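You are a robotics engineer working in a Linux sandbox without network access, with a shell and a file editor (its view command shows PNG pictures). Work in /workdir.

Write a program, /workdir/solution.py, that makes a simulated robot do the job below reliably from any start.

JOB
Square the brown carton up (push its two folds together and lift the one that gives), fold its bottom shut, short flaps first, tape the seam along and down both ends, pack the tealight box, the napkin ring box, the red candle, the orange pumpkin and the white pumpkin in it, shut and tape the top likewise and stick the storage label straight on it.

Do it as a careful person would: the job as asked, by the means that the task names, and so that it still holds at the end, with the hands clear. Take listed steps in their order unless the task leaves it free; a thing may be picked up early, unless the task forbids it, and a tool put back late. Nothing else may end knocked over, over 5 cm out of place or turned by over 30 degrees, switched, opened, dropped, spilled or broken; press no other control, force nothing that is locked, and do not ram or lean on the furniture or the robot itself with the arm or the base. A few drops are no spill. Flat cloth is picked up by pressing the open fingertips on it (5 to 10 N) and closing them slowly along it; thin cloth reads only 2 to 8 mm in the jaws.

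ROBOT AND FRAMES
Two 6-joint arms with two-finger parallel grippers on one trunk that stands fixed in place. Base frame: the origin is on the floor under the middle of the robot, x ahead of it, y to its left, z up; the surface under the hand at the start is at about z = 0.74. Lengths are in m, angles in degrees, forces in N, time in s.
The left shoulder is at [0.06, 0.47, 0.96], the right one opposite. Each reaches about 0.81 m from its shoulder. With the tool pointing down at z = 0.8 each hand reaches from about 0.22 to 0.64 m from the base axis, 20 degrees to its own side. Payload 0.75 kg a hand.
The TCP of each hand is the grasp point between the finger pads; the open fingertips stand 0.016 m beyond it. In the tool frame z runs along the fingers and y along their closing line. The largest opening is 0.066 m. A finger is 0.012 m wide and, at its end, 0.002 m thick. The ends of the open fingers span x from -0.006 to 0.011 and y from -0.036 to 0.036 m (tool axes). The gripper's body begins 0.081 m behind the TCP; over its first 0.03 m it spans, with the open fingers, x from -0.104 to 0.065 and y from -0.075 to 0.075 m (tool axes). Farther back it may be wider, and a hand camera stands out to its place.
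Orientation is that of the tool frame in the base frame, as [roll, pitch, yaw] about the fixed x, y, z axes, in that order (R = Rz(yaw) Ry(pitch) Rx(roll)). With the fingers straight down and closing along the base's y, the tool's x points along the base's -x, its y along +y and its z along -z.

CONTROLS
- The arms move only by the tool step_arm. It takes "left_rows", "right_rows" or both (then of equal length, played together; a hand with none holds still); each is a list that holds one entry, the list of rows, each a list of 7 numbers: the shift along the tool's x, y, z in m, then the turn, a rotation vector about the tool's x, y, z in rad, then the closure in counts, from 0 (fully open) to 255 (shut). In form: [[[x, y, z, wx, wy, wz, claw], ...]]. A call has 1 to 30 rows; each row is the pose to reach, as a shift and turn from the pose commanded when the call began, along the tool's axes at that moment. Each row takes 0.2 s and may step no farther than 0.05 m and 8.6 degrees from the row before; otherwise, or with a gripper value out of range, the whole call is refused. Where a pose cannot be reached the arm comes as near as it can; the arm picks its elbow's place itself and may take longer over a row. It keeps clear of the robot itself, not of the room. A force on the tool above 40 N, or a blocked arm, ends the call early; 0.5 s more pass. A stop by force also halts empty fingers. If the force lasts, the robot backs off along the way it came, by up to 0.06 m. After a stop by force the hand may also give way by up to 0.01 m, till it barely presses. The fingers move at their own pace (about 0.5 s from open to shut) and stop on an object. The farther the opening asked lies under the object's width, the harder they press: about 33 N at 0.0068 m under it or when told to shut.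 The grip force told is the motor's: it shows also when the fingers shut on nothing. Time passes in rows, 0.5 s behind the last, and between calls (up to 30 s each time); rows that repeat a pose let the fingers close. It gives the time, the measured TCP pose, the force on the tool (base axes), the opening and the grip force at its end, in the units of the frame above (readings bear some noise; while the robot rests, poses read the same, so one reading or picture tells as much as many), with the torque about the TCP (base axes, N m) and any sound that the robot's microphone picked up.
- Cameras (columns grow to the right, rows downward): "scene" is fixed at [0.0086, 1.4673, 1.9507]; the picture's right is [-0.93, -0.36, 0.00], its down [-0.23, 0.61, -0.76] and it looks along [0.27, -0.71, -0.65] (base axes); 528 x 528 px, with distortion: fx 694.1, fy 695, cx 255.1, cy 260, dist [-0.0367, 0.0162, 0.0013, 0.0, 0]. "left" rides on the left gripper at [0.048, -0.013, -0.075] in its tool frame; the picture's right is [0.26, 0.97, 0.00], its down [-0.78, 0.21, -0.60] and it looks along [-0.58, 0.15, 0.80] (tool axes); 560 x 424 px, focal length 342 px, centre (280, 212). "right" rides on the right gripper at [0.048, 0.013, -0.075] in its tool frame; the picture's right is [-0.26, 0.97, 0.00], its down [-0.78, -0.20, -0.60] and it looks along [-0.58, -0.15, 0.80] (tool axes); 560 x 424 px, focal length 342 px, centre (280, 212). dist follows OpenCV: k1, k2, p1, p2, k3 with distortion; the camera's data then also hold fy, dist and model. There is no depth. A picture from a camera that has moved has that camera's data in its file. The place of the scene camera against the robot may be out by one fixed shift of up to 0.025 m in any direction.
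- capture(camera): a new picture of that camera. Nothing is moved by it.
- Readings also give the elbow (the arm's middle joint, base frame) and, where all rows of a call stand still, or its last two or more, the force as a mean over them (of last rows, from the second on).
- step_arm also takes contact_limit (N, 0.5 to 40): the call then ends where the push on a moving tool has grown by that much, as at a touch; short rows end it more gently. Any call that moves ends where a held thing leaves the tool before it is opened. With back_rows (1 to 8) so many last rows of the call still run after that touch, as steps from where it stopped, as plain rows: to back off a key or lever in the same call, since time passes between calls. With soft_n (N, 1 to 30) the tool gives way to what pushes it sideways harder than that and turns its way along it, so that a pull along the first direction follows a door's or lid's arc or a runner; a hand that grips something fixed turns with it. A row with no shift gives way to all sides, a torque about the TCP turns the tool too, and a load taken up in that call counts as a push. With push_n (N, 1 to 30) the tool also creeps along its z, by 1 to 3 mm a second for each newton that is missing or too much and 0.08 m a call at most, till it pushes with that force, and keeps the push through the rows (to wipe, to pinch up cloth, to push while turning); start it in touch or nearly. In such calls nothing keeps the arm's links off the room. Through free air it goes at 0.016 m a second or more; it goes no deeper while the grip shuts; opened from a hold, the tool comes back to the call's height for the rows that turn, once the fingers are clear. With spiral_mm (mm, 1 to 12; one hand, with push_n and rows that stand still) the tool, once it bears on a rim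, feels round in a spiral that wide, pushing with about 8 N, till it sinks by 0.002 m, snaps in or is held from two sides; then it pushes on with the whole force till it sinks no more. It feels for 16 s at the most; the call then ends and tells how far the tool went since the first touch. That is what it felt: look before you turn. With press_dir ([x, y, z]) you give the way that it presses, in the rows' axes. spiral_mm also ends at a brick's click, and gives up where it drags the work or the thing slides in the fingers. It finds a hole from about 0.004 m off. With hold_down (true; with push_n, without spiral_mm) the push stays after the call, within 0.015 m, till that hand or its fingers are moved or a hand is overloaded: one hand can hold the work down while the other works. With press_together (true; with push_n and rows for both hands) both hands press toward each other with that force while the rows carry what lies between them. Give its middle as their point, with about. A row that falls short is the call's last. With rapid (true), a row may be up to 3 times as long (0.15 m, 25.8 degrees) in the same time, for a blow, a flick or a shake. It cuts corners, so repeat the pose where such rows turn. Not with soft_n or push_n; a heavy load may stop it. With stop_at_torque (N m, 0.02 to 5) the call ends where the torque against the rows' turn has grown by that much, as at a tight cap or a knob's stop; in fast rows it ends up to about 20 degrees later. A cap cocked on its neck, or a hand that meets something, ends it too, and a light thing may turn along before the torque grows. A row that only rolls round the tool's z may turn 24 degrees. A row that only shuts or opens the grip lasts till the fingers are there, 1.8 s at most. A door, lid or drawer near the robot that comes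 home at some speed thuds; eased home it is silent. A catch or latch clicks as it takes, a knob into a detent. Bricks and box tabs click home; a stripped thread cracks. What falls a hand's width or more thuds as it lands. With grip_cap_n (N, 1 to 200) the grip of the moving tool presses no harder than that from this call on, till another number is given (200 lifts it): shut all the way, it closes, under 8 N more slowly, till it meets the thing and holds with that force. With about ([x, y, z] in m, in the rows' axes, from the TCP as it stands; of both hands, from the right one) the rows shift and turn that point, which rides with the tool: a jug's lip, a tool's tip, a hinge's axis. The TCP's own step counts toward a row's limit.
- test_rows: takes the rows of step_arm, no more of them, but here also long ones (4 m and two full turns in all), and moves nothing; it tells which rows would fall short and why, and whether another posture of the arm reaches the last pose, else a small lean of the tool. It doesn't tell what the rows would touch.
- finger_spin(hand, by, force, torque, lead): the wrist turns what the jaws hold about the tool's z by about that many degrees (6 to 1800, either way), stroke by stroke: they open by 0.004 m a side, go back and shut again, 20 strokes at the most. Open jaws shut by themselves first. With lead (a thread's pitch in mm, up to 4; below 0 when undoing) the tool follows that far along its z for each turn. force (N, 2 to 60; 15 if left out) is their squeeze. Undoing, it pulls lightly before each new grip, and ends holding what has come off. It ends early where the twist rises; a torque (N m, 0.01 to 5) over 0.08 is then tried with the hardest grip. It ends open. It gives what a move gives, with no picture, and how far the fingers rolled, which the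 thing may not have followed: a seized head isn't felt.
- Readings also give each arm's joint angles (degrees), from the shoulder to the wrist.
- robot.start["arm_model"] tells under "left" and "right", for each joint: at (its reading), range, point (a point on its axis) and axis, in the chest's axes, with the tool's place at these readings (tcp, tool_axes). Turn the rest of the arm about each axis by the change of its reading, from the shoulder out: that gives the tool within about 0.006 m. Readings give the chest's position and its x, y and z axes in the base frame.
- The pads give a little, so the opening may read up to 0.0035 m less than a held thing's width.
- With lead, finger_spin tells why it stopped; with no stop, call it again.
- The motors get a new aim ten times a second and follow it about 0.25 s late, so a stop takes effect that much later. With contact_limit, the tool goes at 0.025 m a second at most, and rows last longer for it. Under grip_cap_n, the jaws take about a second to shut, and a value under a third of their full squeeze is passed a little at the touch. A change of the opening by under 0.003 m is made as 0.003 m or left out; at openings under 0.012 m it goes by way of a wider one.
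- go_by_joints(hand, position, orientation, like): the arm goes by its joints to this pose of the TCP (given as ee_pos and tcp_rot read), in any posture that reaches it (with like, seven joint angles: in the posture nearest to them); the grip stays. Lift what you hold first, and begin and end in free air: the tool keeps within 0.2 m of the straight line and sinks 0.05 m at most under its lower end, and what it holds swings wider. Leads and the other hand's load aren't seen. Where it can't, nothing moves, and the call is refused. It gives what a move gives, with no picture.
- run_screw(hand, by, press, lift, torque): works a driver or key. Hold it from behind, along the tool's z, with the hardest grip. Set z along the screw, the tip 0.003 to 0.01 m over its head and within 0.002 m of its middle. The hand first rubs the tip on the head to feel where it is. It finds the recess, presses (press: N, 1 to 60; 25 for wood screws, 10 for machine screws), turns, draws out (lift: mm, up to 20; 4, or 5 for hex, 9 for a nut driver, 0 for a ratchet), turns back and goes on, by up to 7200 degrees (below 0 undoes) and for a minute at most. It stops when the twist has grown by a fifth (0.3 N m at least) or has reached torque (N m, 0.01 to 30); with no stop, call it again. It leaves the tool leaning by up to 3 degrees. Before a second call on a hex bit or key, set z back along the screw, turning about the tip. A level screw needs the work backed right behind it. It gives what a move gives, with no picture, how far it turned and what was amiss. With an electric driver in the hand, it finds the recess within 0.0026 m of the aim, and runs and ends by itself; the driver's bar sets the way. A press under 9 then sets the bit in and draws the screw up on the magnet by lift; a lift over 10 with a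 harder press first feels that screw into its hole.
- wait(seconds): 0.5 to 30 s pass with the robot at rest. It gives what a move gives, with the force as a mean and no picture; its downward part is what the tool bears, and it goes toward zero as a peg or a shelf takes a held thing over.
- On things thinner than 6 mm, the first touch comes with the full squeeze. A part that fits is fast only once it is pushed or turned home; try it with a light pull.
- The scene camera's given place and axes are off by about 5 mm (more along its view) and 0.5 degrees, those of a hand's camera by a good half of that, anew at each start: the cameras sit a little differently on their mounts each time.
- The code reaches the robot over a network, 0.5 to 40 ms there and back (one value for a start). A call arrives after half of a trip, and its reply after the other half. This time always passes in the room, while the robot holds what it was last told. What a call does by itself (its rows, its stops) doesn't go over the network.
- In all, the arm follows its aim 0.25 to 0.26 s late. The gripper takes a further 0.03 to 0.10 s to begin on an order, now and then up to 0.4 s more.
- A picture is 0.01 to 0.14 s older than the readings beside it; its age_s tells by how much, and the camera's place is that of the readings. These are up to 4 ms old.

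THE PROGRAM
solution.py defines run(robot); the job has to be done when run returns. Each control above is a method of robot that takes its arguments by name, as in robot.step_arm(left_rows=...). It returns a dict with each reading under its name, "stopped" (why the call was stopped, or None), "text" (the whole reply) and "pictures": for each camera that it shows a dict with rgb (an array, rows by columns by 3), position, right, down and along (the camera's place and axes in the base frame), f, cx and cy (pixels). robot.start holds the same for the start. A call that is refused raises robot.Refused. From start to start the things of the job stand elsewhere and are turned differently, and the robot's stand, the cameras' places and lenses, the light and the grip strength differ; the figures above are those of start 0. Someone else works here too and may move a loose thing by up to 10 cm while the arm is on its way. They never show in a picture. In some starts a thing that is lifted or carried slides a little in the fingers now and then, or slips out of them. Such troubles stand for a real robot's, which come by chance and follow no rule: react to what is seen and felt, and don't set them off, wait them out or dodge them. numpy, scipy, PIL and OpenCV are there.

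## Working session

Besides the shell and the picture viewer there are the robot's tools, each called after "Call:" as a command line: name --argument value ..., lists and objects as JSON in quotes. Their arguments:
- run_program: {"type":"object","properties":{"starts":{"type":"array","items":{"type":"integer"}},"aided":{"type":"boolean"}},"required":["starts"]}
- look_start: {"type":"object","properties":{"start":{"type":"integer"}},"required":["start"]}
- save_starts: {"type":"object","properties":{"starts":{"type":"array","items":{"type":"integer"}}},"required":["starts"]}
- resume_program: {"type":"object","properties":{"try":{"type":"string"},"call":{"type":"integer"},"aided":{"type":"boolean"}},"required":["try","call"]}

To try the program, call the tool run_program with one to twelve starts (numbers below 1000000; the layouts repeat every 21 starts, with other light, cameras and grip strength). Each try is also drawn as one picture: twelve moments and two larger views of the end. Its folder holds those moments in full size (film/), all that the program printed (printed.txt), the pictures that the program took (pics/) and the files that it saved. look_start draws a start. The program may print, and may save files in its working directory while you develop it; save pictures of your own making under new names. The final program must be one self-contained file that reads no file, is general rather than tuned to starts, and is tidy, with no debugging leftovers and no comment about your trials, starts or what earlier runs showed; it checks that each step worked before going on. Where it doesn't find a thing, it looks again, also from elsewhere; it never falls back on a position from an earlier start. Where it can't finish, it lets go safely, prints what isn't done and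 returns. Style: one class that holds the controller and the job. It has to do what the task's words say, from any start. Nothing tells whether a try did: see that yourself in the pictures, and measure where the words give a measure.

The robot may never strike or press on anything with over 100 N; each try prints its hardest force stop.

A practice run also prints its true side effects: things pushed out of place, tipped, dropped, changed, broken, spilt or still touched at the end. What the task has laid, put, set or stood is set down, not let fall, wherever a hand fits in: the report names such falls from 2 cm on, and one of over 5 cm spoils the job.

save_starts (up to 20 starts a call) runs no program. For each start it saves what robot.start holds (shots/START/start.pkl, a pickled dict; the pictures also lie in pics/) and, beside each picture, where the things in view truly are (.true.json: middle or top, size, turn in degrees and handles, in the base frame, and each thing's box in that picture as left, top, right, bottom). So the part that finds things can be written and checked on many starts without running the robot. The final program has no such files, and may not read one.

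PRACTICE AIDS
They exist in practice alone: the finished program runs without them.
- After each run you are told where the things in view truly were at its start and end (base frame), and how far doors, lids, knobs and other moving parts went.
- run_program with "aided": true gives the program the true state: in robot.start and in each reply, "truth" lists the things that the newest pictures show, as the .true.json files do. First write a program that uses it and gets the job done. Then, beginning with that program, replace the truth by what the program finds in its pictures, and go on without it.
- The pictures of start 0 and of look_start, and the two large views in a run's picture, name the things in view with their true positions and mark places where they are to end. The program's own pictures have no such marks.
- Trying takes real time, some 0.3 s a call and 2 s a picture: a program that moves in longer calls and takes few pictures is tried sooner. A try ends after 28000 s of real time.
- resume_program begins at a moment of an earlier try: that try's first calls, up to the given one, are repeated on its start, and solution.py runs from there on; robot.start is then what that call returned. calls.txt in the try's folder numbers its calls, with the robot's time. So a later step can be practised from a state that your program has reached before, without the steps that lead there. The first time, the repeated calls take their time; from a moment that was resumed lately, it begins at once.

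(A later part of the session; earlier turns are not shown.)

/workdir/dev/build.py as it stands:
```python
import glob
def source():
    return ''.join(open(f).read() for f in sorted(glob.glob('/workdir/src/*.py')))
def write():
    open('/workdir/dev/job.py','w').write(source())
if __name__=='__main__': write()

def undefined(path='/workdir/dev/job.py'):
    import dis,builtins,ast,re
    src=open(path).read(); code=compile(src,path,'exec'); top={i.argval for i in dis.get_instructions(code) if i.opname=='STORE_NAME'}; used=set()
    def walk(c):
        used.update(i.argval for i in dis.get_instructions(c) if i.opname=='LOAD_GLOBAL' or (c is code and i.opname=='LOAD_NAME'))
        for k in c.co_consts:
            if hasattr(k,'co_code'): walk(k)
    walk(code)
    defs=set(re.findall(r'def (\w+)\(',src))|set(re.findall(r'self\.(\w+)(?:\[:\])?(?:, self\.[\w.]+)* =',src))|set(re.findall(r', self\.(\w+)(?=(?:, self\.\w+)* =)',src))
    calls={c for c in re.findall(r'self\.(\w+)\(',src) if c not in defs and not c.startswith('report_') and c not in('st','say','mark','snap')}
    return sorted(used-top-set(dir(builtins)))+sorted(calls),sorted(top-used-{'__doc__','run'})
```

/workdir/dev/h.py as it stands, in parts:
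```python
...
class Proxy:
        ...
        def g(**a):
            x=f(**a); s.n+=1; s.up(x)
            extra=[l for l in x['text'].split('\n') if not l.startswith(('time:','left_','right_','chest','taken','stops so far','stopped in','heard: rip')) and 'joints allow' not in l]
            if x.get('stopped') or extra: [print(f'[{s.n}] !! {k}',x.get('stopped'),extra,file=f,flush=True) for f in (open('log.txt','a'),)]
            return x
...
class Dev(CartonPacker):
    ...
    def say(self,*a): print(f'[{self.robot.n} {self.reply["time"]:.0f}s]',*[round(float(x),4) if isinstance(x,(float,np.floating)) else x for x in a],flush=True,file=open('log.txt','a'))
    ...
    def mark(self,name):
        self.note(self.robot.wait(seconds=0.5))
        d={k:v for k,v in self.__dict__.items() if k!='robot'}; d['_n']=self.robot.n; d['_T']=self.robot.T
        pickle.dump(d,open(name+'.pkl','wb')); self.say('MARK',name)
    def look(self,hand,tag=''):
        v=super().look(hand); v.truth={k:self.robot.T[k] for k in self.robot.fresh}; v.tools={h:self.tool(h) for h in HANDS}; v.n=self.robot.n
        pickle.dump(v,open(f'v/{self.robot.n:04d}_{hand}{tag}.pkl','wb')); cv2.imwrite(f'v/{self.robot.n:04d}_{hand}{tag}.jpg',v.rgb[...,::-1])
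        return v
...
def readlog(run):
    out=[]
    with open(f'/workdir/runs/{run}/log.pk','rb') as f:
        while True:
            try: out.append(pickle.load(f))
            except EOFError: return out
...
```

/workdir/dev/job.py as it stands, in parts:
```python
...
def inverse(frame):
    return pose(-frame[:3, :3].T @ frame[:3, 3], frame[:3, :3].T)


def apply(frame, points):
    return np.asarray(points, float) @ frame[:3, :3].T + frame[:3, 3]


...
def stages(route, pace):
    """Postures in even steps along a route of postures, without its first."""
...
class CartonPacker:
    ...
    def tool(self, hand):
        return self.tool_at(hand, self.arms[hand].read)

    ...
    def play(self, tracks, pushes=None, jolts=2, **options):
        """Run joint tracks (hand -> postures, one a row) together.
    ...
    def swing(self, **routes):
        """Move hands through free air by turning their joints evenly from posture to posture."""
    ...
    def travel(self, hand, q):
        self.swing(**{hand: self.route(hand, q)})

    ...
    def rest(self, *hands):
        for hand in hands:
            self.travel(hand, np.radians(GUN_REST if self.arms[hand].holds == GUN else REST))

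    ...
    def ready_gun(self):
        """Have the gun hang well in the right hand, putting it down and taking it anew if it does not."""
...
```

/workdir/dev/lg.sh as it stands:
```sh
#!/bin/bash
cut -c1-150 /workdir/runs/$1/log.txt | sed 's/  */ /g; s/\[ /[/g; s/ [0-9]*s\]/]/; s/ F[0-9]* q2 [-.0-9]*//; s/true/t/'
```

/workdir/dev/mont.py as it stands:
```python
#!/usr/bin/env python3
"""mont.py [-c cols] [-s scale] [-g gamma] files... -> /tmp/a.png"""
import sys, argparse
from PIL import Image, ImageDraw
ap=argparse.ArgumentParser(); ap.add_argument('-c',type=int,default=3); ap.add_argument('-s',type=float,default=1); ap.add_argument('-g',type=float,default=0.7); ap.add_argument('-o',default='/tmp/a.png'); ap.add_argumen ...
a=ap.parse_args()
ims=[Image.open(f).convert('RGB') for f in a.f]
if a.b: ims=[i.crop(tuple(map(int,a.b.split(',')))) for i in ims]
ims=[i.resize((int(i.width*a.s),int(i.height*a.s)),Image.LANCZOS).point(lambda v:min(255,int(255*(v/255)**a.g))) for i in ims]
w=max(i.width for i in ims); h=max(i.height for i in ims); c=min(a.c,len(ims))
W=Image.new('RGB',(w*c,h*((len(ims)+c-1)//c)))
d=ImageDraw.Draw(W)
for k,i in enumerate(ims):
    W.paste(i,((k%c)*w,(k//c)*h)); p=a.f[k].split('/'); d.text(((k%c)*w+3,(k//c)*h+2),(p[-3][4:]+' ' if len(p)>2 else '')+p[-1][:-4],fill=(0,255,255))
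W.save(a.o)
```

View /tmp/a.png

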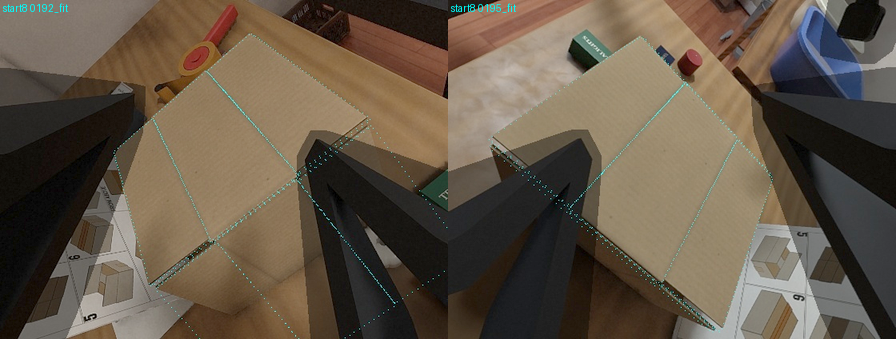

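```bash
cd /workdir && for d in runs/08[67]_start*; do echo $(basename $d) $(dev/lg.sh $(basename $d) | grep "gun fit" | sed 's/.*gun fit q0//; s/\. / /g; s/\.\]/]/' | tr '\n' ';'); done | grep ';' | cut -c1-260; dev/lg.sh 087_start3 | sed -n '/STEP seal2/,/TROUBLE 7/p' | grep -E " t \[|plan right (take|lift|lay)|grasp" | cut -c1-90 | awk 'NR<=6 || NR%6==0 || /^\[9[01]/'; dev/lg.sh 087_start3 | sed -n '/STEP pack_tea/,/STEP pack_nap/p' | cut -c1-110 | grep -vE "carton q|MARK|work place|gain|\] (in |[lr]w|[a-z]tf)|!!"
```

```text
086_start0 .54 [-6 3 -10] [-0.1 -1.2 -0.7];.58 [-4 -1 -5] [0.4 -0.8 -0.5];.53 [-4 2 -8] [0.3 -0.8 -0.6];.56 [-5 -1 -6] [-0 -0.8 -0.5];.53 [1 2 -4] [1 -1.2 -0.1];
086_start1 .55 [-3 1 -3] [0.2 -0.5 0.2];.53 [-8 -2 1] [-1.2 1 0 ];.53 [-3 -0 -4] [-0.3 -0.2 -0.1];.55 [-4 2 -7] [-0.3 -1.1 -0.3];.48 [-7 -2 3] [-1.6 2.6 -0.4];.55 [-8 -0 -0] [-0.2 0.5 0.2];
086_start4 .55 [-5 2 1] [1.9 0.5 -1.1];.59 [-3 -3 1] [1.9 0.6 -0.3];.56 [-4 -2 3] [1.6 0.2 -0.7];.56 [-8 -3 3] [0.2 -0.3 -0.9];.55 [-3 -2 3] [1.6 0.2 -0.5];
087_start16 .52 [-7 -1 -10] [-0 -1.4 -0.3];
087_start2 .55 [-3 2 -14] [0.8 -4.3 -0.5];
087_start3 .57 [-4 1 -10] [-0.4 -1.4 -1 ];.59 [-4 -0 -7] [0.5 -0.4 -0.8];
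087_start4 .52 [2 2 -1] [1.3 -0.7 -0.9];.55 [-1 -0 2] [1.5 -0.8 -1.3];.55 [-8 -2 3] [-1.5 0.1 -0.2];.52 [-8 -2 -2] [-1.2 -0.8 -0.1];.51 [-1 -1 -0] [-0 -1.1 -0.2];
[808] plan right take [60, 0, 7] 19
[819] grasp tape gun 0.0225 32.7
[819] plan right lift [68, 0, 7] 50
[820] [-127 -473 119] t [-124 -463 117] sw [2 0] w21.6 ripsnap
[828] [3 -186 259] t [3 -190 258] sw [1 1] w21.6 ripsnap
[845] 2.0 [1 -134 15] t [4 -136 12] sw [2 1] w21.6 
[900] 0.5 [-1 104 68] t [0 102 70] sw [0 0] w21.6 
[901] 0.5 [-1 110 68] t [3 108 70] sw [1 0] w21.6 rip
[905] 2.0 [-5 136 43] t [0 137 45] sw [0 0] w21.6 rip
[908] 2.0 [-6 136 11] t [-1 138 14] sw [1 0] w21.6 rip
[914] [-243 -117 239] t [-246 -113 238] sw [-2 0] w21.6 ripsnap
[914] plan right lay [68, 0, 7] 50
[400] STEP pack_tealight
[404] see tealight box m0.84 q0.90 [3. 1. -2.] y0
[404] plan left shift [(30, 290, -22)] 35
[404] plan left shift [(30, 290, -22), array([0.579 , 0.35 , 0.7559]), 0.048] 27
[406] see tealight box m0.00 q0.71 [3. 0. -1.] y-0
[411] grasp tealight box 0.0506 9.0
[414] TROUBLE 2 pack_tealight a move fell short: stopped in row 4 (left hand): the held thing left the tool; t
[426] see tealight box m0.00 q0.05 [-384. -125. 8.] y-18
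[426] see tealight box m0.02 q0.12 [-407. -127. 9.] y-20
[430] see tealight box m0.82 q0.86 [3. 1. -1.] y1
[430] plan left shift [(30, 90, -22)] 32
[430] plan left shift [(30, 90, -22), array([0.579 , 0.35 , 0.7571]), 0.048] 28
[432] see tealight box m0.00 q0.80 [3. -0. -1.] y-0
[434] grasp tealight box 0.0481 9.2
[437] TROUBLE 3 pack_tealight a move fell short: stopped in row 4 (left hand): the held thing left the tool; t
[449] see tealight box m0.00 q0.08 [-390. -161. 8.] y22
[449] see tealight box m0.02 q0.08 [-401. -120. 8.] y-16
[453] see tealight box m0.85 q0.84 [2. 1. -1.] y0
[453] plan left shift [(40, 110, -12)] 24
[453] plan left shift [(40, 110, -12), array([0.579 , 0.35 , 0.7566]), 0.048] 24
[455] see tealight box m0.00 q0.68 [2. 0. -1.] y-0
[457] grasp tealight box 0.0428 9.0
[466] see tealight box m0.87 q0.79 [2. 1. -1.] y-0
[466] plan left take [0, 90] 38
[468] see tealight box m0.00 q0.87 [2. 1. -2.] y-0
[471] grasp tealight box 0.0409 10.0
[472] plan left lower [0, -1, 0.048, -6] 6
[474] check ('left',) q0.26 [1. -3. 2.]
[482] see tealight box m0.56 q0.67 [0. -1. 1.] y3
[483] STEP pack_napkin
```

```bash
cd /workdir && python3 dev/mont.py -c 2 -s 1 $(ls runs/087_start2/v/*scene_trouble.jpg | head -1) $(ls runs/087_start3/v/09*scene_trouble.jpg | head -1)
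```

```text
(no output)
```

View /tmp/a.png

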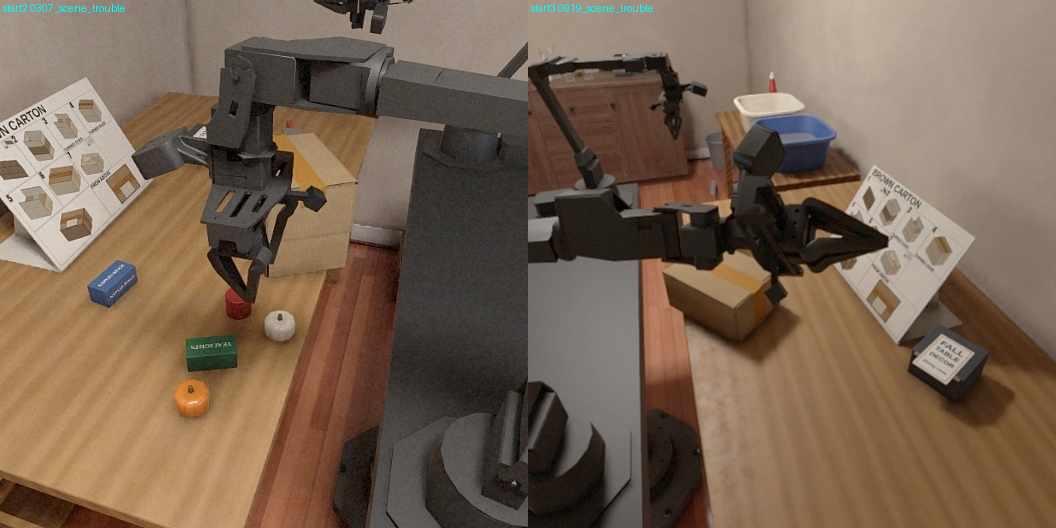

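```bash
cd /workdir && python3 dev/build.py; cat > solution.py <<'EOF'
import sys; sys.path.insert(0,'/workdir/dev')
from h import *
def run(robot):
    J=Dev(robot,'087_start3/trouble7'); r=[r for r in readlog('087_start3') if r['right'][0]==915][0]['right']
    a=J.arms['right']; a.sent,a.read,a.goal=r[2],r[3],r[4]; J.robot.n=915
    for q in np.radians([(12,-14.5,112.3,89.7,-38,-135),(0,-19,112.6,90.3,-29,-135),(-11,-23.5,113,91,-20,-135),(-11,-24,113,80,-20,-129),(-11,-24.5,114,60,-20,-117),(-11,-26,115,35,-20,-102),(-11,-27,116,9,-21,-87)]):
        J.play({'right':stages([a.goal,q],.4)}); J.look('right'); g=J.robot.T['red tape gun']
        J.say(np.degrees(a.read).round(),round(a.width*1e3,1),(apply(inverse(J.tool('right')),[g['handles'][0],g['centre']])*1e3).round().ravel(),'red tape gun' in J.robot.fresh)
EOF
```

```text
(no output)
```

Call:
resume_program --try "087_start3" --call 915 --aided true

```text
start 3: the program crashed; ended at 1541 s after 9 calls; force stops 0; side effects: none; picture: runs/088_start3/film.png
truly, at the start (base frame, m): brown carton middle [0.466, -0.001, 0.742], turned -89.0 degrees; tealight box middle [0.663, 0.127, 0.758], turned 75.0 degrees; brown carton inside top [0.417, -0.002, 0.828], turned -89.0 degrees; napkin ring box middle [0.313, 0.28, 0.76], turned -95.0 degrees; red candle middle [0.636, 0.271, 0.761], turned -51.0 degrees; orange pumpkin middle [0.439, 0.178, 0.762], turned 4.0 degrees; white pumpkin middle [0.523, 0.253, 0.762], turned 107.0 degrees; storage label middle [0.777, -0.422, 0.815], turned -63.0 degrees; brown carton back bottom flap middle [0.371, -0.173, 0.752], turned to 0.0 degrees (shut 90.0, open 0.0); brown carton right bottom flap middle [0.376, -0.208, 0.745], turned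 to -0.0 degrees (shut 90.0, open 0.0); brown carton front bottom flap middle [0.367, -0.003, 0.742], turned to 0.0 degrees (shut 90.0, open 0.0); brown carton back wall middle [0.47, -0.171, 0.752], turned to 178.0 degrees (shut 90.0, open 0.0); brown carton left bottom flap middle [0.37, 0.032, 0.749], turned to 0.0 degrees (shut 90.0, open 0.0); brown carton right wall middle [0.47, -0.207, 0.745], turned to 2.0 degrees (shut 90.0, open 0.0); brown carton left wall middle [0.465, 0.034, 0.749], turned to 2.0 degrees (shut 90.0, open 0.0); brown carton left top flap middle [0.56, 0.036, 0.749], turned to 0.0 degrees (shut 90.0, open 0.0)
truly, at the end (base frame, m): brown carton middle [0.446, 0.016, 0.797], turned -52.0 degrees; tealight box middle [0.313, -0.023, 0.765], turned 126.0 degrees; red candle middle [0.411, -0.008, 0.764], turned -30.0 degrees; orange pumpkin middle [0.378, 0.039, 0.77], turned 24.0 degrees; white pumpkin middle [0.458, -0.061, 0.77], turned 147.0 degrees; storage label middle [0.777, -0.422, 0.815], turned -63.0 degrees
truly, parts that move: brown carton back bottom flap turns from 90 (shut) to 0 (open) degrees: 0 at the start, -10.9 to 90.3 on the way, 90 at the end; brown carton right bottom flap turns from 90 (shut) to 0 (open) degrees: -0 at the start, -0 to 129.8 on the way, 89.7 at the end; brown carton front bottom flap turns from 90 (shut) to 0 (open) degrees: 0 at the start, -9.8 to 90.3 on the way, 90 at the end; brown carton back wall turns from 90 (shut) to 0 (open) degrees: 178 at the start, 45 to 178 on the way, 92.3 at the end; brown carton left bottom flap turns from 90 (shut) to 0 (open) degrees: 0 at the start, 0 to 129.6 on the way, 89.7 at the end; brown carton right wall turns from 90 (shut) to 0 (open) degrees: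 2 at the start, 2 to 135 on the way, 87.7 at the end; brown carton left wall turns from 90 (shut) to 0 (open) degrees: 2 at the start, 2 to 135 on the way, 87.7 at the end; brown carton left top flap turns from 90 (shut) to 0 (open) degrees: 0 at the start, 0 to 130.9 on the way, 90 at the end
resumed 920 1539.4 1532.2
Traceback (most recent call last):
  File "solution.py", line 7, in run
    J.play({'right':stages([a.goal,q],.4)}); J.look('right'); g=J.robot.T['red tape gun']
    ~~~~~~^^^^^^^^^^^^^^^^^^^^^^^^^^^^^^^^^
  File "/workdir/dev/job.py", line 535, in play
    raise Unfinished(f"a move fell short: {reply['stopped'] or 'out of reach'}")
job.Unfinished: a move fell short: stopped in row 1 (right hand): the held thing left the tool; the commanded pose is now the measured one
```

```bash
cd /workdir && dev/lg.sh 088_start3
```

```text
[917] [12. -14. 112. 90. -38. -134.] 21.6 [-54. 0. 20. 40. -16. 16.] True
[919] [0. -19. 113. 91. -29. -135.] 21.6 [-55. 0. 20. 40. -15. 17.] True
[921] [-11. -24. 113. 90. -20. -135.] 15.1 [229. 144. 25. 309. 196. 16.] True
[922] !! step_arm stopped in row 1 (right hand): the held thing left the tool; the commanded pose is now the measured one ['heard: thud']
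```

```bash
cd /workdir
grep "MARK fold_long_flaps$" runs/087_start3/log.txt; cat > solution.py <<'EOF'
import sys; sys.path.insert(0,'/workdir/dev')
from h import *
def run(robot):
    J=Dev(robot,'087_start3/fold_long_flaps'); a=J.arms['right']
    J.ready_gun(); J.rest('left'); J.mark('gun')
    def tell():
        J.look('right'); g=J.robot.T['red tape gun']
        J.say(np.degrees(a.read).round(),round(a.width*1e3,1),(apply(inverse(J.tool('right')),[g['handles'][0],g['centre']])*1e3).round().ravel(),a.force)
    for route in ([(23,-10,112,89,-47,-135),(-11,-23.5,113,91,-20,-135),(-11,-27,116,9,-21,-87)],[(47,-4,93,90,-47,-32),(-3.5,-27.3,129,96.5,24,145),(-15,2,102,75,68,146)]):
        J.travel('right',np.radians(route[0])); tell(); J.swing(right=list(np.radians(route[1:]))); tell()
EOF
```

```text
[222 402s] MARK fold_long_flaps
```

Call:
resume_program --try "087_start3" --call 222 --aided true

```text
start 3: the program ran to its end; ended at 480 s after 31 calls; force stops 0; side effects: tape gun is still touched; picture: runs/089_start3/film.png
truly, at the start (base frame, m): brown carton middle [0.466, -0.001, 0.742], turned -89.0 degrees; tealight box middle [0.663, 0.127, 0.758], turned 75.0 degrees; brown carton inside top [0.417, -0.002, 0.828], turned -89.0 degrees; napkin ring box middle [0.313, 0.28, 0.76], turned -95.0 degrees; red candle middle [0.636, 0.271, 0.761], turned -51.0 degrees; orange pumpkin middle [0.439, 0.178, 0.762], turned 4.0 degrees; white pumpkin middle [0.523, 0.253, 0.762], turned 107.0 degrees; storage label middle [0.777, -0.422, 0.815], turned -63.0 degrees; brown carton back bottom flap middle [0.371, -0.173, 0.752], turned to 0.0 degrees (shut 90.0, open 0.0); brown carton right bottom flap middle [0.376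, -0.208, 0.745], turned to -0.0 degrees (shut 90.0, open 0.0); brown carton front bottom flap middle [0.367, -0.003, 0.742], turned to 0.0 degrees (shut 90.0, open 0.0); brown carton back wall middle [0.47, -0.171, 0.752], turned to 178.0 degrees (shut 90.0, open 0.0); brown carton left bottom flap middle [0.37, 0.032, 0.749], turned to 0.0 degrees (shut 90.0, open 0.0); brown carton right wall middle [0.47, -0.207, 0.745], turned to 2.0 degrees (shut 90.0, open 0.0); brown carton left wall middle [0.465, 0.034, 0.749], turned to 2.0 degrees (shut 90.0, open 0.0); brown carton left top flap middle [0.56, 0.036, 0.749], turned to 0.0 degrees (shut 90.0, open 0.0)
truly, at the end (base frame, m): brown carton middle [0.307, -0.107, 0.881], turned -55.0 degrees; tealight box middle [0.663, 0.127, 0.758], turned 75.0 degrees; red candle middle [0.636, 0.271, 0.761], turned -51.0 degrees; white pumpkin middle [0.523, 0.253, 0.762], turned 107.0 degrees; storage label middle [0.777, -0.422, 0.815], turned -63.0 degrees; red tape gun middle [0.544, -0.397, 1.144], turned -24.0 degrees; brown carton right wall middle [0.45, -0.159, 0.881], turned to 87.7 degrees (shut 90.0, open 0.0); brown carton right bottom flap middle [0.426, -0.123, 0.934], turned to 88.9 degrees (shut 90.0, open 0.0); brown carton front bottom flap middle [0.335, -0.087, 0.963], turned to 53.3 degrees (shut 90.0, open 0.0); brown carton back bottom flap middle [0.424, -0.031, 0.964], turned to 51.6 degrees (shut 90.0, open 0.0); brown carton right top flap middle [0.449, -0.159, 0.787], turned to 0.0 degrees (shut 90.0, open 0.0); brown carton left bottom flap middle [0.333, 0.004, 0.934], turned to 88.9 degrees (shut 90.0, open 0.0); label feeder middle [0.8, -0.41, 0.777], turned -63.0 degrees
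truly, parts that move: brown carton back bottom flap turns from 90 (shut) to 0 (open) degrees: 0 at the start, -10.9 to 90.3 on the way, 51.6 at the end; brown carton right bottom flap turns from 90 (shut) to 0 (open) degrees: -0 at the start, -0 to 129.8 on the way, 88.9 at the end; brown carton front bottom flap turns from 90 (shut) to 0 (open) degrees: 0 at the start, -9.8 to 90.3 on the way, 53.3 at the end; brown carton back wall turns from 90 (shut) to 0 (open) degrees: 178 at the start, 45 to 178 on the way, 92.3 at the end; brown carton left bottom flap turns from 90 (shut) to 0 (open) degrees: 0 at the start, 0 to 129.6 on the way, 88.9 at the end; brown carton right wall turns from 90 (shut) to 0 (open) degrees: 2 at the start, 2 to 135 on the way, 87.7 at the end; brown carton left wall turns from 90 (shut) to 0 (open) degrees: 2 at the start, 2 to 135 on the way, 87.7 at the end; brown carton left top flap turns from 90 (shut) to 0 (open) degrees: 0 at the start, 0 to 0 on the way, 0 at the end
resumed 222 401.8 401.8
```

```bash
cd /workdir && dev/lg.sh 089_start3 | tail -8
```

```text
[232] [-81 -456 36] t [-80 -448 35] sw [1 1] w21.6 
[240] gun fit q0.59 [-4. -1. -7.] [-0.1 -0.7 -0.3]
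[240] [21 -171 176] t [22 -172 175] sw [1 0] w21.6 
[242] MARK gun
[244] [23. -10. 112. 89. -47. -134.] 21.6 [-62. 0. 17. 31. -16. 16.] [5.8 2.5 -3.9]
[247] [-11. -27. 116. 9. -21. -87.] 21.6 [-63. 1. 16. 31. -16. 16.] [5.8 -0.6 -1.2]
[250] [47. -4. 93. 90. -47. -32.] 21.6 [-63. -1. 17. 30. -18. 16.] [-3. -3.9 -7.1]
[253] [-15. 2. 102. 75. 68. 146.] 21.6 [-64. 0. 16. 30. -16. 16.] [-5.6 1.4 -6.1]
```

```bash
cd /workdir && wc -l src/*.py && cat src/90_job.py && cat src/15_plan.py
```

```text
   241 src/00_head.py
   424 src/10_ctrl.py
   153 src/15_plan.py
   111 src/20_calib.py
   198 src/30_see.py
    74 src/35_things.py
   410 src/40_carton.py
   271 src/50_tape.py
   130 src/60_pack.py
    95 src/70_label.py
    97 src/90_job.py
  2204 total

    # ---------------------------------------------------------------- the job

    def take_stock(self, views=None):
        """Calibrate the arms and find everything on the table."""
        views = views or self.survey()
        self.balance_colours(views)
        self.table_edge = self.find_table_edge(views)
        carton, quality = self.fit_carton(views, lying_carton(self.spot_flat_carton(views), 2), 0.004, 1, 0, 0)
        self.report_carton(carton, quality, [])
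        self.carton, self.things = carton, {}
        for name in [name for name in (GUN, LABEL, *ITEMS) if not self.recognise(name, views)]:
            self.locate("left" if name in ITEMS else "right", name)
        self.fixtures.append(block(self.things[LABEL], [-0.034, -0.061, -0.075], [0.086, 0.061, 0]))

    def seal(self):
        """Tape the seam, put the gun back and check the tape."""
        if not self.taped:
            self.tape_seam()
        if self.gun_out:
            if not self.arms["right"].holds:
                self.fetch_gun()
            self.return_gun()
        self.check_tape()

    def back_off(self, hand):
        """Draw a hand away from whatever it is close to."""
        arm = self.arms[hand]
        solids = self.room() + self.arm_solids(OTHER[hand])
        for _ in range(3):
            if self.margin(hand, arm.goal, solids, arm.width) > 0.02:
                return
            ways = [-self.goal(hand)[:3, 2], *[unit(way) for way in itertools.product((0, -1, 1), (0, -1, 1), (1, 0)) if any(way)]]
            chains = [self.follow(hand, arm.goal, [self.shifted(hand, far * way) for far in np.linspace(0.008, 0.048, 6)]) for way in ways]
            self.play({hand: max(filter(None, chains), default=[arm.goal],
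                                 key=lambda chain: sum(self.margin(hand, q, solids, arm.width) for q in chain))})

    def recover(self):
        """After a trouble: stop pushing, note what has left the hands, and bring them to rest."""
        self.relax()
        self.pause(3)
        for hand, arm in self.arms.items():
            if arm.holds and arm.width < HELD_WIDTH.get(arm.holds, ITEM_WIDTH)[0]:
                self.release(hand)
            elif not arm.holds and arm.claw == SHUT:
                self.claw(3, 200, **{hand: closure(0.03)})
        for hand in HANDS:
            self.back_off(hand)
        self.rest("left")
        self.draw_in_gun()
        self.rest("right")

    def attempt(self, step, *details):
        """Do a step, beginning it anew after a trouble; tell whether it got done."""
        for self.troubles in range(TRIES):
            try:
                if self.troubles:
                    self.recover()
                step(*details)
                return True
            except (Unfinished, self.robot.Refused) as trouble:
                self.complain(trouble)
        return False

    def complain(self, trouble):
        print(f"Trouble: {trouble}.")

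    def let_go(self):
        """Set down what the hands still hold, and bring them to rest."""
        self.recover()
        if self.arms["right"].holds == GUN:
            self.return_gun()
        for hand, arm in self.arms.items():
            if arm.holds:
                self.set_down(hand)
        self.rest(*HANDS)

    def work(self):
        def shut(end):
            return [(f"fold the {end}'s short flaps", self.fold_short_flaps), (f"fold the {end}'s long flaps", self.fold_long_flaps),
                    (f"tape the {end} and put the gun back", self.seal)]

        steps = [("find the things", self.take_stock), ("clear the way", self.clear_way), ("square the carton up", self.square_up),
                 ("stand it bottom up", self.stand_up), *shut("bottom"), ("lay it down", self.lay_down), ("set it upright", self.set_upright),
                 *[(f"pack the {name}", self.pack, name) for name in ITEMS], *shut("top"), ("lay the label on", self.lay_label),
                 ("press the label on", self.smooth_label), ("bring the hands clear", self.rest, *HANDS)]
        while steps and self.attempt(*steps[0][1:]):
            steps.pop(0)
        if steps:
            self.attempt(self.let_go)
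            print("Not done: " + "; ".join(step[0] for step in steps) + ".")
        else:
            print("The carton is packed, taped and labelled.")


def run(robot):
    CartonPacker(robot).work()

    # ---------------------------------------------------------------- planning moves

    def room(self, *without):
        """Solids of the furniture, the loose things and the carton, but for those named."""
        solids = [] if "table" in without else [block(np.eye(4), [0, -1, 0], [1.2, 1, TABLE])]
        solids += self.fixtures
        for name, frame in self.things.items():
            if name not in without:
                solids += thing_solids(name, frame)
        return solids + ([] if "carton" in without or not self.carton else carton_solids(self.carton) + self.contents())

    def contents(self):
        """Solids of the items in the carton."""
        return [solid for name, frame in self.packed.items() for solid in thing_solids(name, self.carton.frame @ frame)]

    def margin(self, hand, q, solids, width=0.066):
        """How far an arm, its hand and what it holds keep from solids in a posture."""
        arm = self.arms[hand]
        joints, tool = arm_chain(hand, q + arm.offsets)[0], self.tool_at(hand, q)
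        points = [apply(tool, HAND_POINTS), apply(tool, finger_points(width))]
        if arm.holds:
            points += [apply(frame, block_points(-half, half, 0.025) if len(half) == 3 else lathe([half, half * [1, -1]]))
                       for frame, half in thing_solids(arm.holds, tool @ arm.grip)]
        upper_arm = pose((joints[1] + joints[2]) / 2, aim(joints[2] - joints[1], X + Y)), np.array([0.05, 0.15])
        return min(clearance(np.vstack(points), [*solids, upper_arm]), clearance(np.linspace(joints[2], joints[3], 12), solids, 0.095) - 0.045)

    def route(self, hand, target):
        """Postures by way of which an arm gets to a target posture clear of everything, and without holding the gun flat.

        Ways are grown at random from both ends till two of them can be joined.
        """
        armed = self.arms[hand].holds == GUN
        ends = np.array([self.arms[hand].goal, target])
        behind = block(pose([0.69, 0.1, TABLE], turn(Y, 38)), [0, -0.45, 0.12], [0.2, 0.45, 0.45])
        groups = [self.room(), self.arm_solids(OTHER[hand]), [behind]]
        margins = np.array([[self.margin(hand, q, solids) for q in ends] for solids in groups])
        steepest = max(0.4, *[abs(self.tool_at(hand, q)[2, 2]) for q in ends]) + 0.03 if armed else 1

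        def is_clear(q):
            gain = 0.04 * 0.99 ** tried * np.linalg.norm((ends - q) * SWEEP, axis=1)
            return abs(self.tool_at(hand, q)[2, 2]) <= steepest and all(
                self.margin(hand, q, solids) > min(0.03, *(near + gain)) - 0.004 for solids, near in zip(groups, margins))

        def is_open(start, end):
            return all(map(is_clear, self.dice.permutation(stages([start, end], 0.4))))

        def step_from(q):
            if self.dice.uniform() < 0.3:
                up, back = self.dice.uniform(0, 0.16), self.dice.uniform(0, 0.07) * self.dice.integers(2)
                return nearest_posture(hand, pose(up * Z) @ arm_chain(hand, q)[2] @ pose(-back * Z), q)[0]
            high = ends[self.dice.integers(2, size=6), range(6)]
            high[:3] = high[0] * self.dice.uniform(0.3, 1), *np.radians([-25, 115 if armed else 80])
            if armed:
                high[3:5] = np.copysign((1.5, 0.38), high[3:5])
            return q + min(1, self.dice.uniform(0, min(1.5, 0.2 + tried / 20))) * (self.dice.normal(high, min(0.4, tried / 300)) - q)

        ways = [[ends[0]]], [[ends[1]]]
        for tried in range(1200):
            own, others = ways[tried % 2], ways[1 - tried % 2]
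            way = own[int(len(own) * self.dice.uniform() ** 2)]
            if tried:
                way = [*way, step_from(way[-1])]
                if not (in_range(way[-1], 0.01) and way[-1][2] > 0.25 and is_open(*way[-2:])):
                    continue
                own.append(way)
            for other in sorted(others, key=lambda other: np.linalg.norm((other[-1] - way[-1]) * SWEEP))[:3]:
                if is_open(way[-1], other[-1]):
                    route = other + way[::-1] if tried % 2 else way + other[::-1]
                    for k in range(len(route) - 2, 0, -1):
                        if is_open(route[k - 1], route[k + 1]):
                            del route[k]
                    if tried > 100: self.say("route", hand, tried, len(route), margins.ravel())
                    return route[1:]
        raise Unfinished(f"the {hand} arm finds no free way")

    def travel(self, hand, q):
        self.swing(**{hand: self.route(hand, q)})

    def follow(self, hand, q, path):
        """Postures along a path of poses, beginning with q at the first; None if the arm cannot follow."""
        try:
            return self.track({hand: q}, {hand: path}, 0.15, 50, 0.03)[hand]
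        except Unfinished:
            return None

    def best(self, hand, path_of, options, solids, width=0.066, enough=0.015, onward=False):
        """The option whose path a hand can follow with most room, the earlier ones being preferred.

        Gives the option, the posture to begin in and the room; None if there is no path to follow.
        With onward, the hand is to go straight to the path from where it is.
        """
        best, top = None, -np.inf
        for rank, option in enumerate(options):
            liking = -0.005 * rank / len(options)
            if top > enough + liking - 1e-4:
                break
            path = path_of(*option)
            if not all(self.postures(hand, tool) for tool in path):
                continue
            for q in (self.follow(hand, self.arms[hand].goal, path[:1]) or [])[-1:] if onward else self.postures(hand, path[0]):
                chain = self.follow(hand, q, path)
                if chain:
                    room = min(self.margin(hand, step, solids, width) for step in chain)
                    straight = max(0, 0.3 - min(abs(step[4]) for step in chain))
                    merit = min(room, enough) + liking - straight / 40 - 1e-6 * np.abs(q - self.arms[hand].goal).sum()
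                    if merit > top:
                        best, top = SimpleNamespace(option=option, path=path, posture=q, room=room), merit
        return best

    def can(self, *choices):
        """Whether there is room for the best of some choices."""
        found = self.best(*choices)
        return found is not None and found.room > -0.004

    def plan(self, hand, path_of, options=((),), solids=(), width=0.066, onward=False):
        """Like best, where the job cannot go on without a path."""
        found = self.best(hand, path_of, options, solids, width, onward=onward)
        if found is None or found.room < -0.012:
            raise Unfinished(f"the {hand} hand has no {'room' if found else 'reach'} for its {path_of.__name__}")
        self.say("plan", hand, path_of.__name__, [o for o in found.option if np.ndim(o) < 2], round(found.room * 1e3), *(np.degrees([self.arms[hand].goal, found.posture]).round().astype(int) if getattr(self, "verbose", 0) else ()))
        return found

    def begin(self, hand, path_of, options=((),), solids=(), width=0.066):
        """Plan a path and bring the hand to its beginning."""
        found = self.plan(hand, path_of, options, solids, width)
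        self.travel(hand, found.posture)
        return found

    def rest(self, *hands):
        for hand in hands:
            self.travel(hand, np.radians(GUN_REST if self.arms[hand].holds == GUN else REST))

    def aim_camera(self, hand, target, bearing=0, slope=55, distance=0.35):
        """Bring a hand's camera to face a target, from a bearing beside the way to its shoulder."""
        arm = self.arms[hand]
        home = unit((SHOULDER[hand] - target) * [1, 1, 0])
        solids = self.room() + self.arm_solids(OTHER[hand])
        choices = []
        for aside, lower, farther, roll in itertools.product((0, -20, 20, -40, 40), (0, -12, 12), (0, 0.06), range(0, 360, 45)):
            way = turn(Z, bearing + aside) @ turn(np.cross(home, Z), slope - lower) @ home
            tool = pose(target + (distance + farther) * way, aim(-way, home) @ turn(Z, roll)) @ inverse(arm.mount)
            choices += [(np.abs(q - arm.goal).sum() + abs(aside) / 8 + abs(lower) / 6 + 30 * farther, q)
                        for q in self.postures(hand, tool, 0.1)]
        for _, q in sorted(choices, key=lambda choice: choice[0]):
            if self.margin(hand, q, solids) > 0.035:
                return self.travel(hand, q)
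        raise Unfinished(f"the {hand} camera cannot be brought to face {np.round(target, 2)}")

    def view_of(self, hand, target, *where):
        self.aim_camera(hand, target, *where)
        self.pause(0.5)
        return self.look(hand)
```

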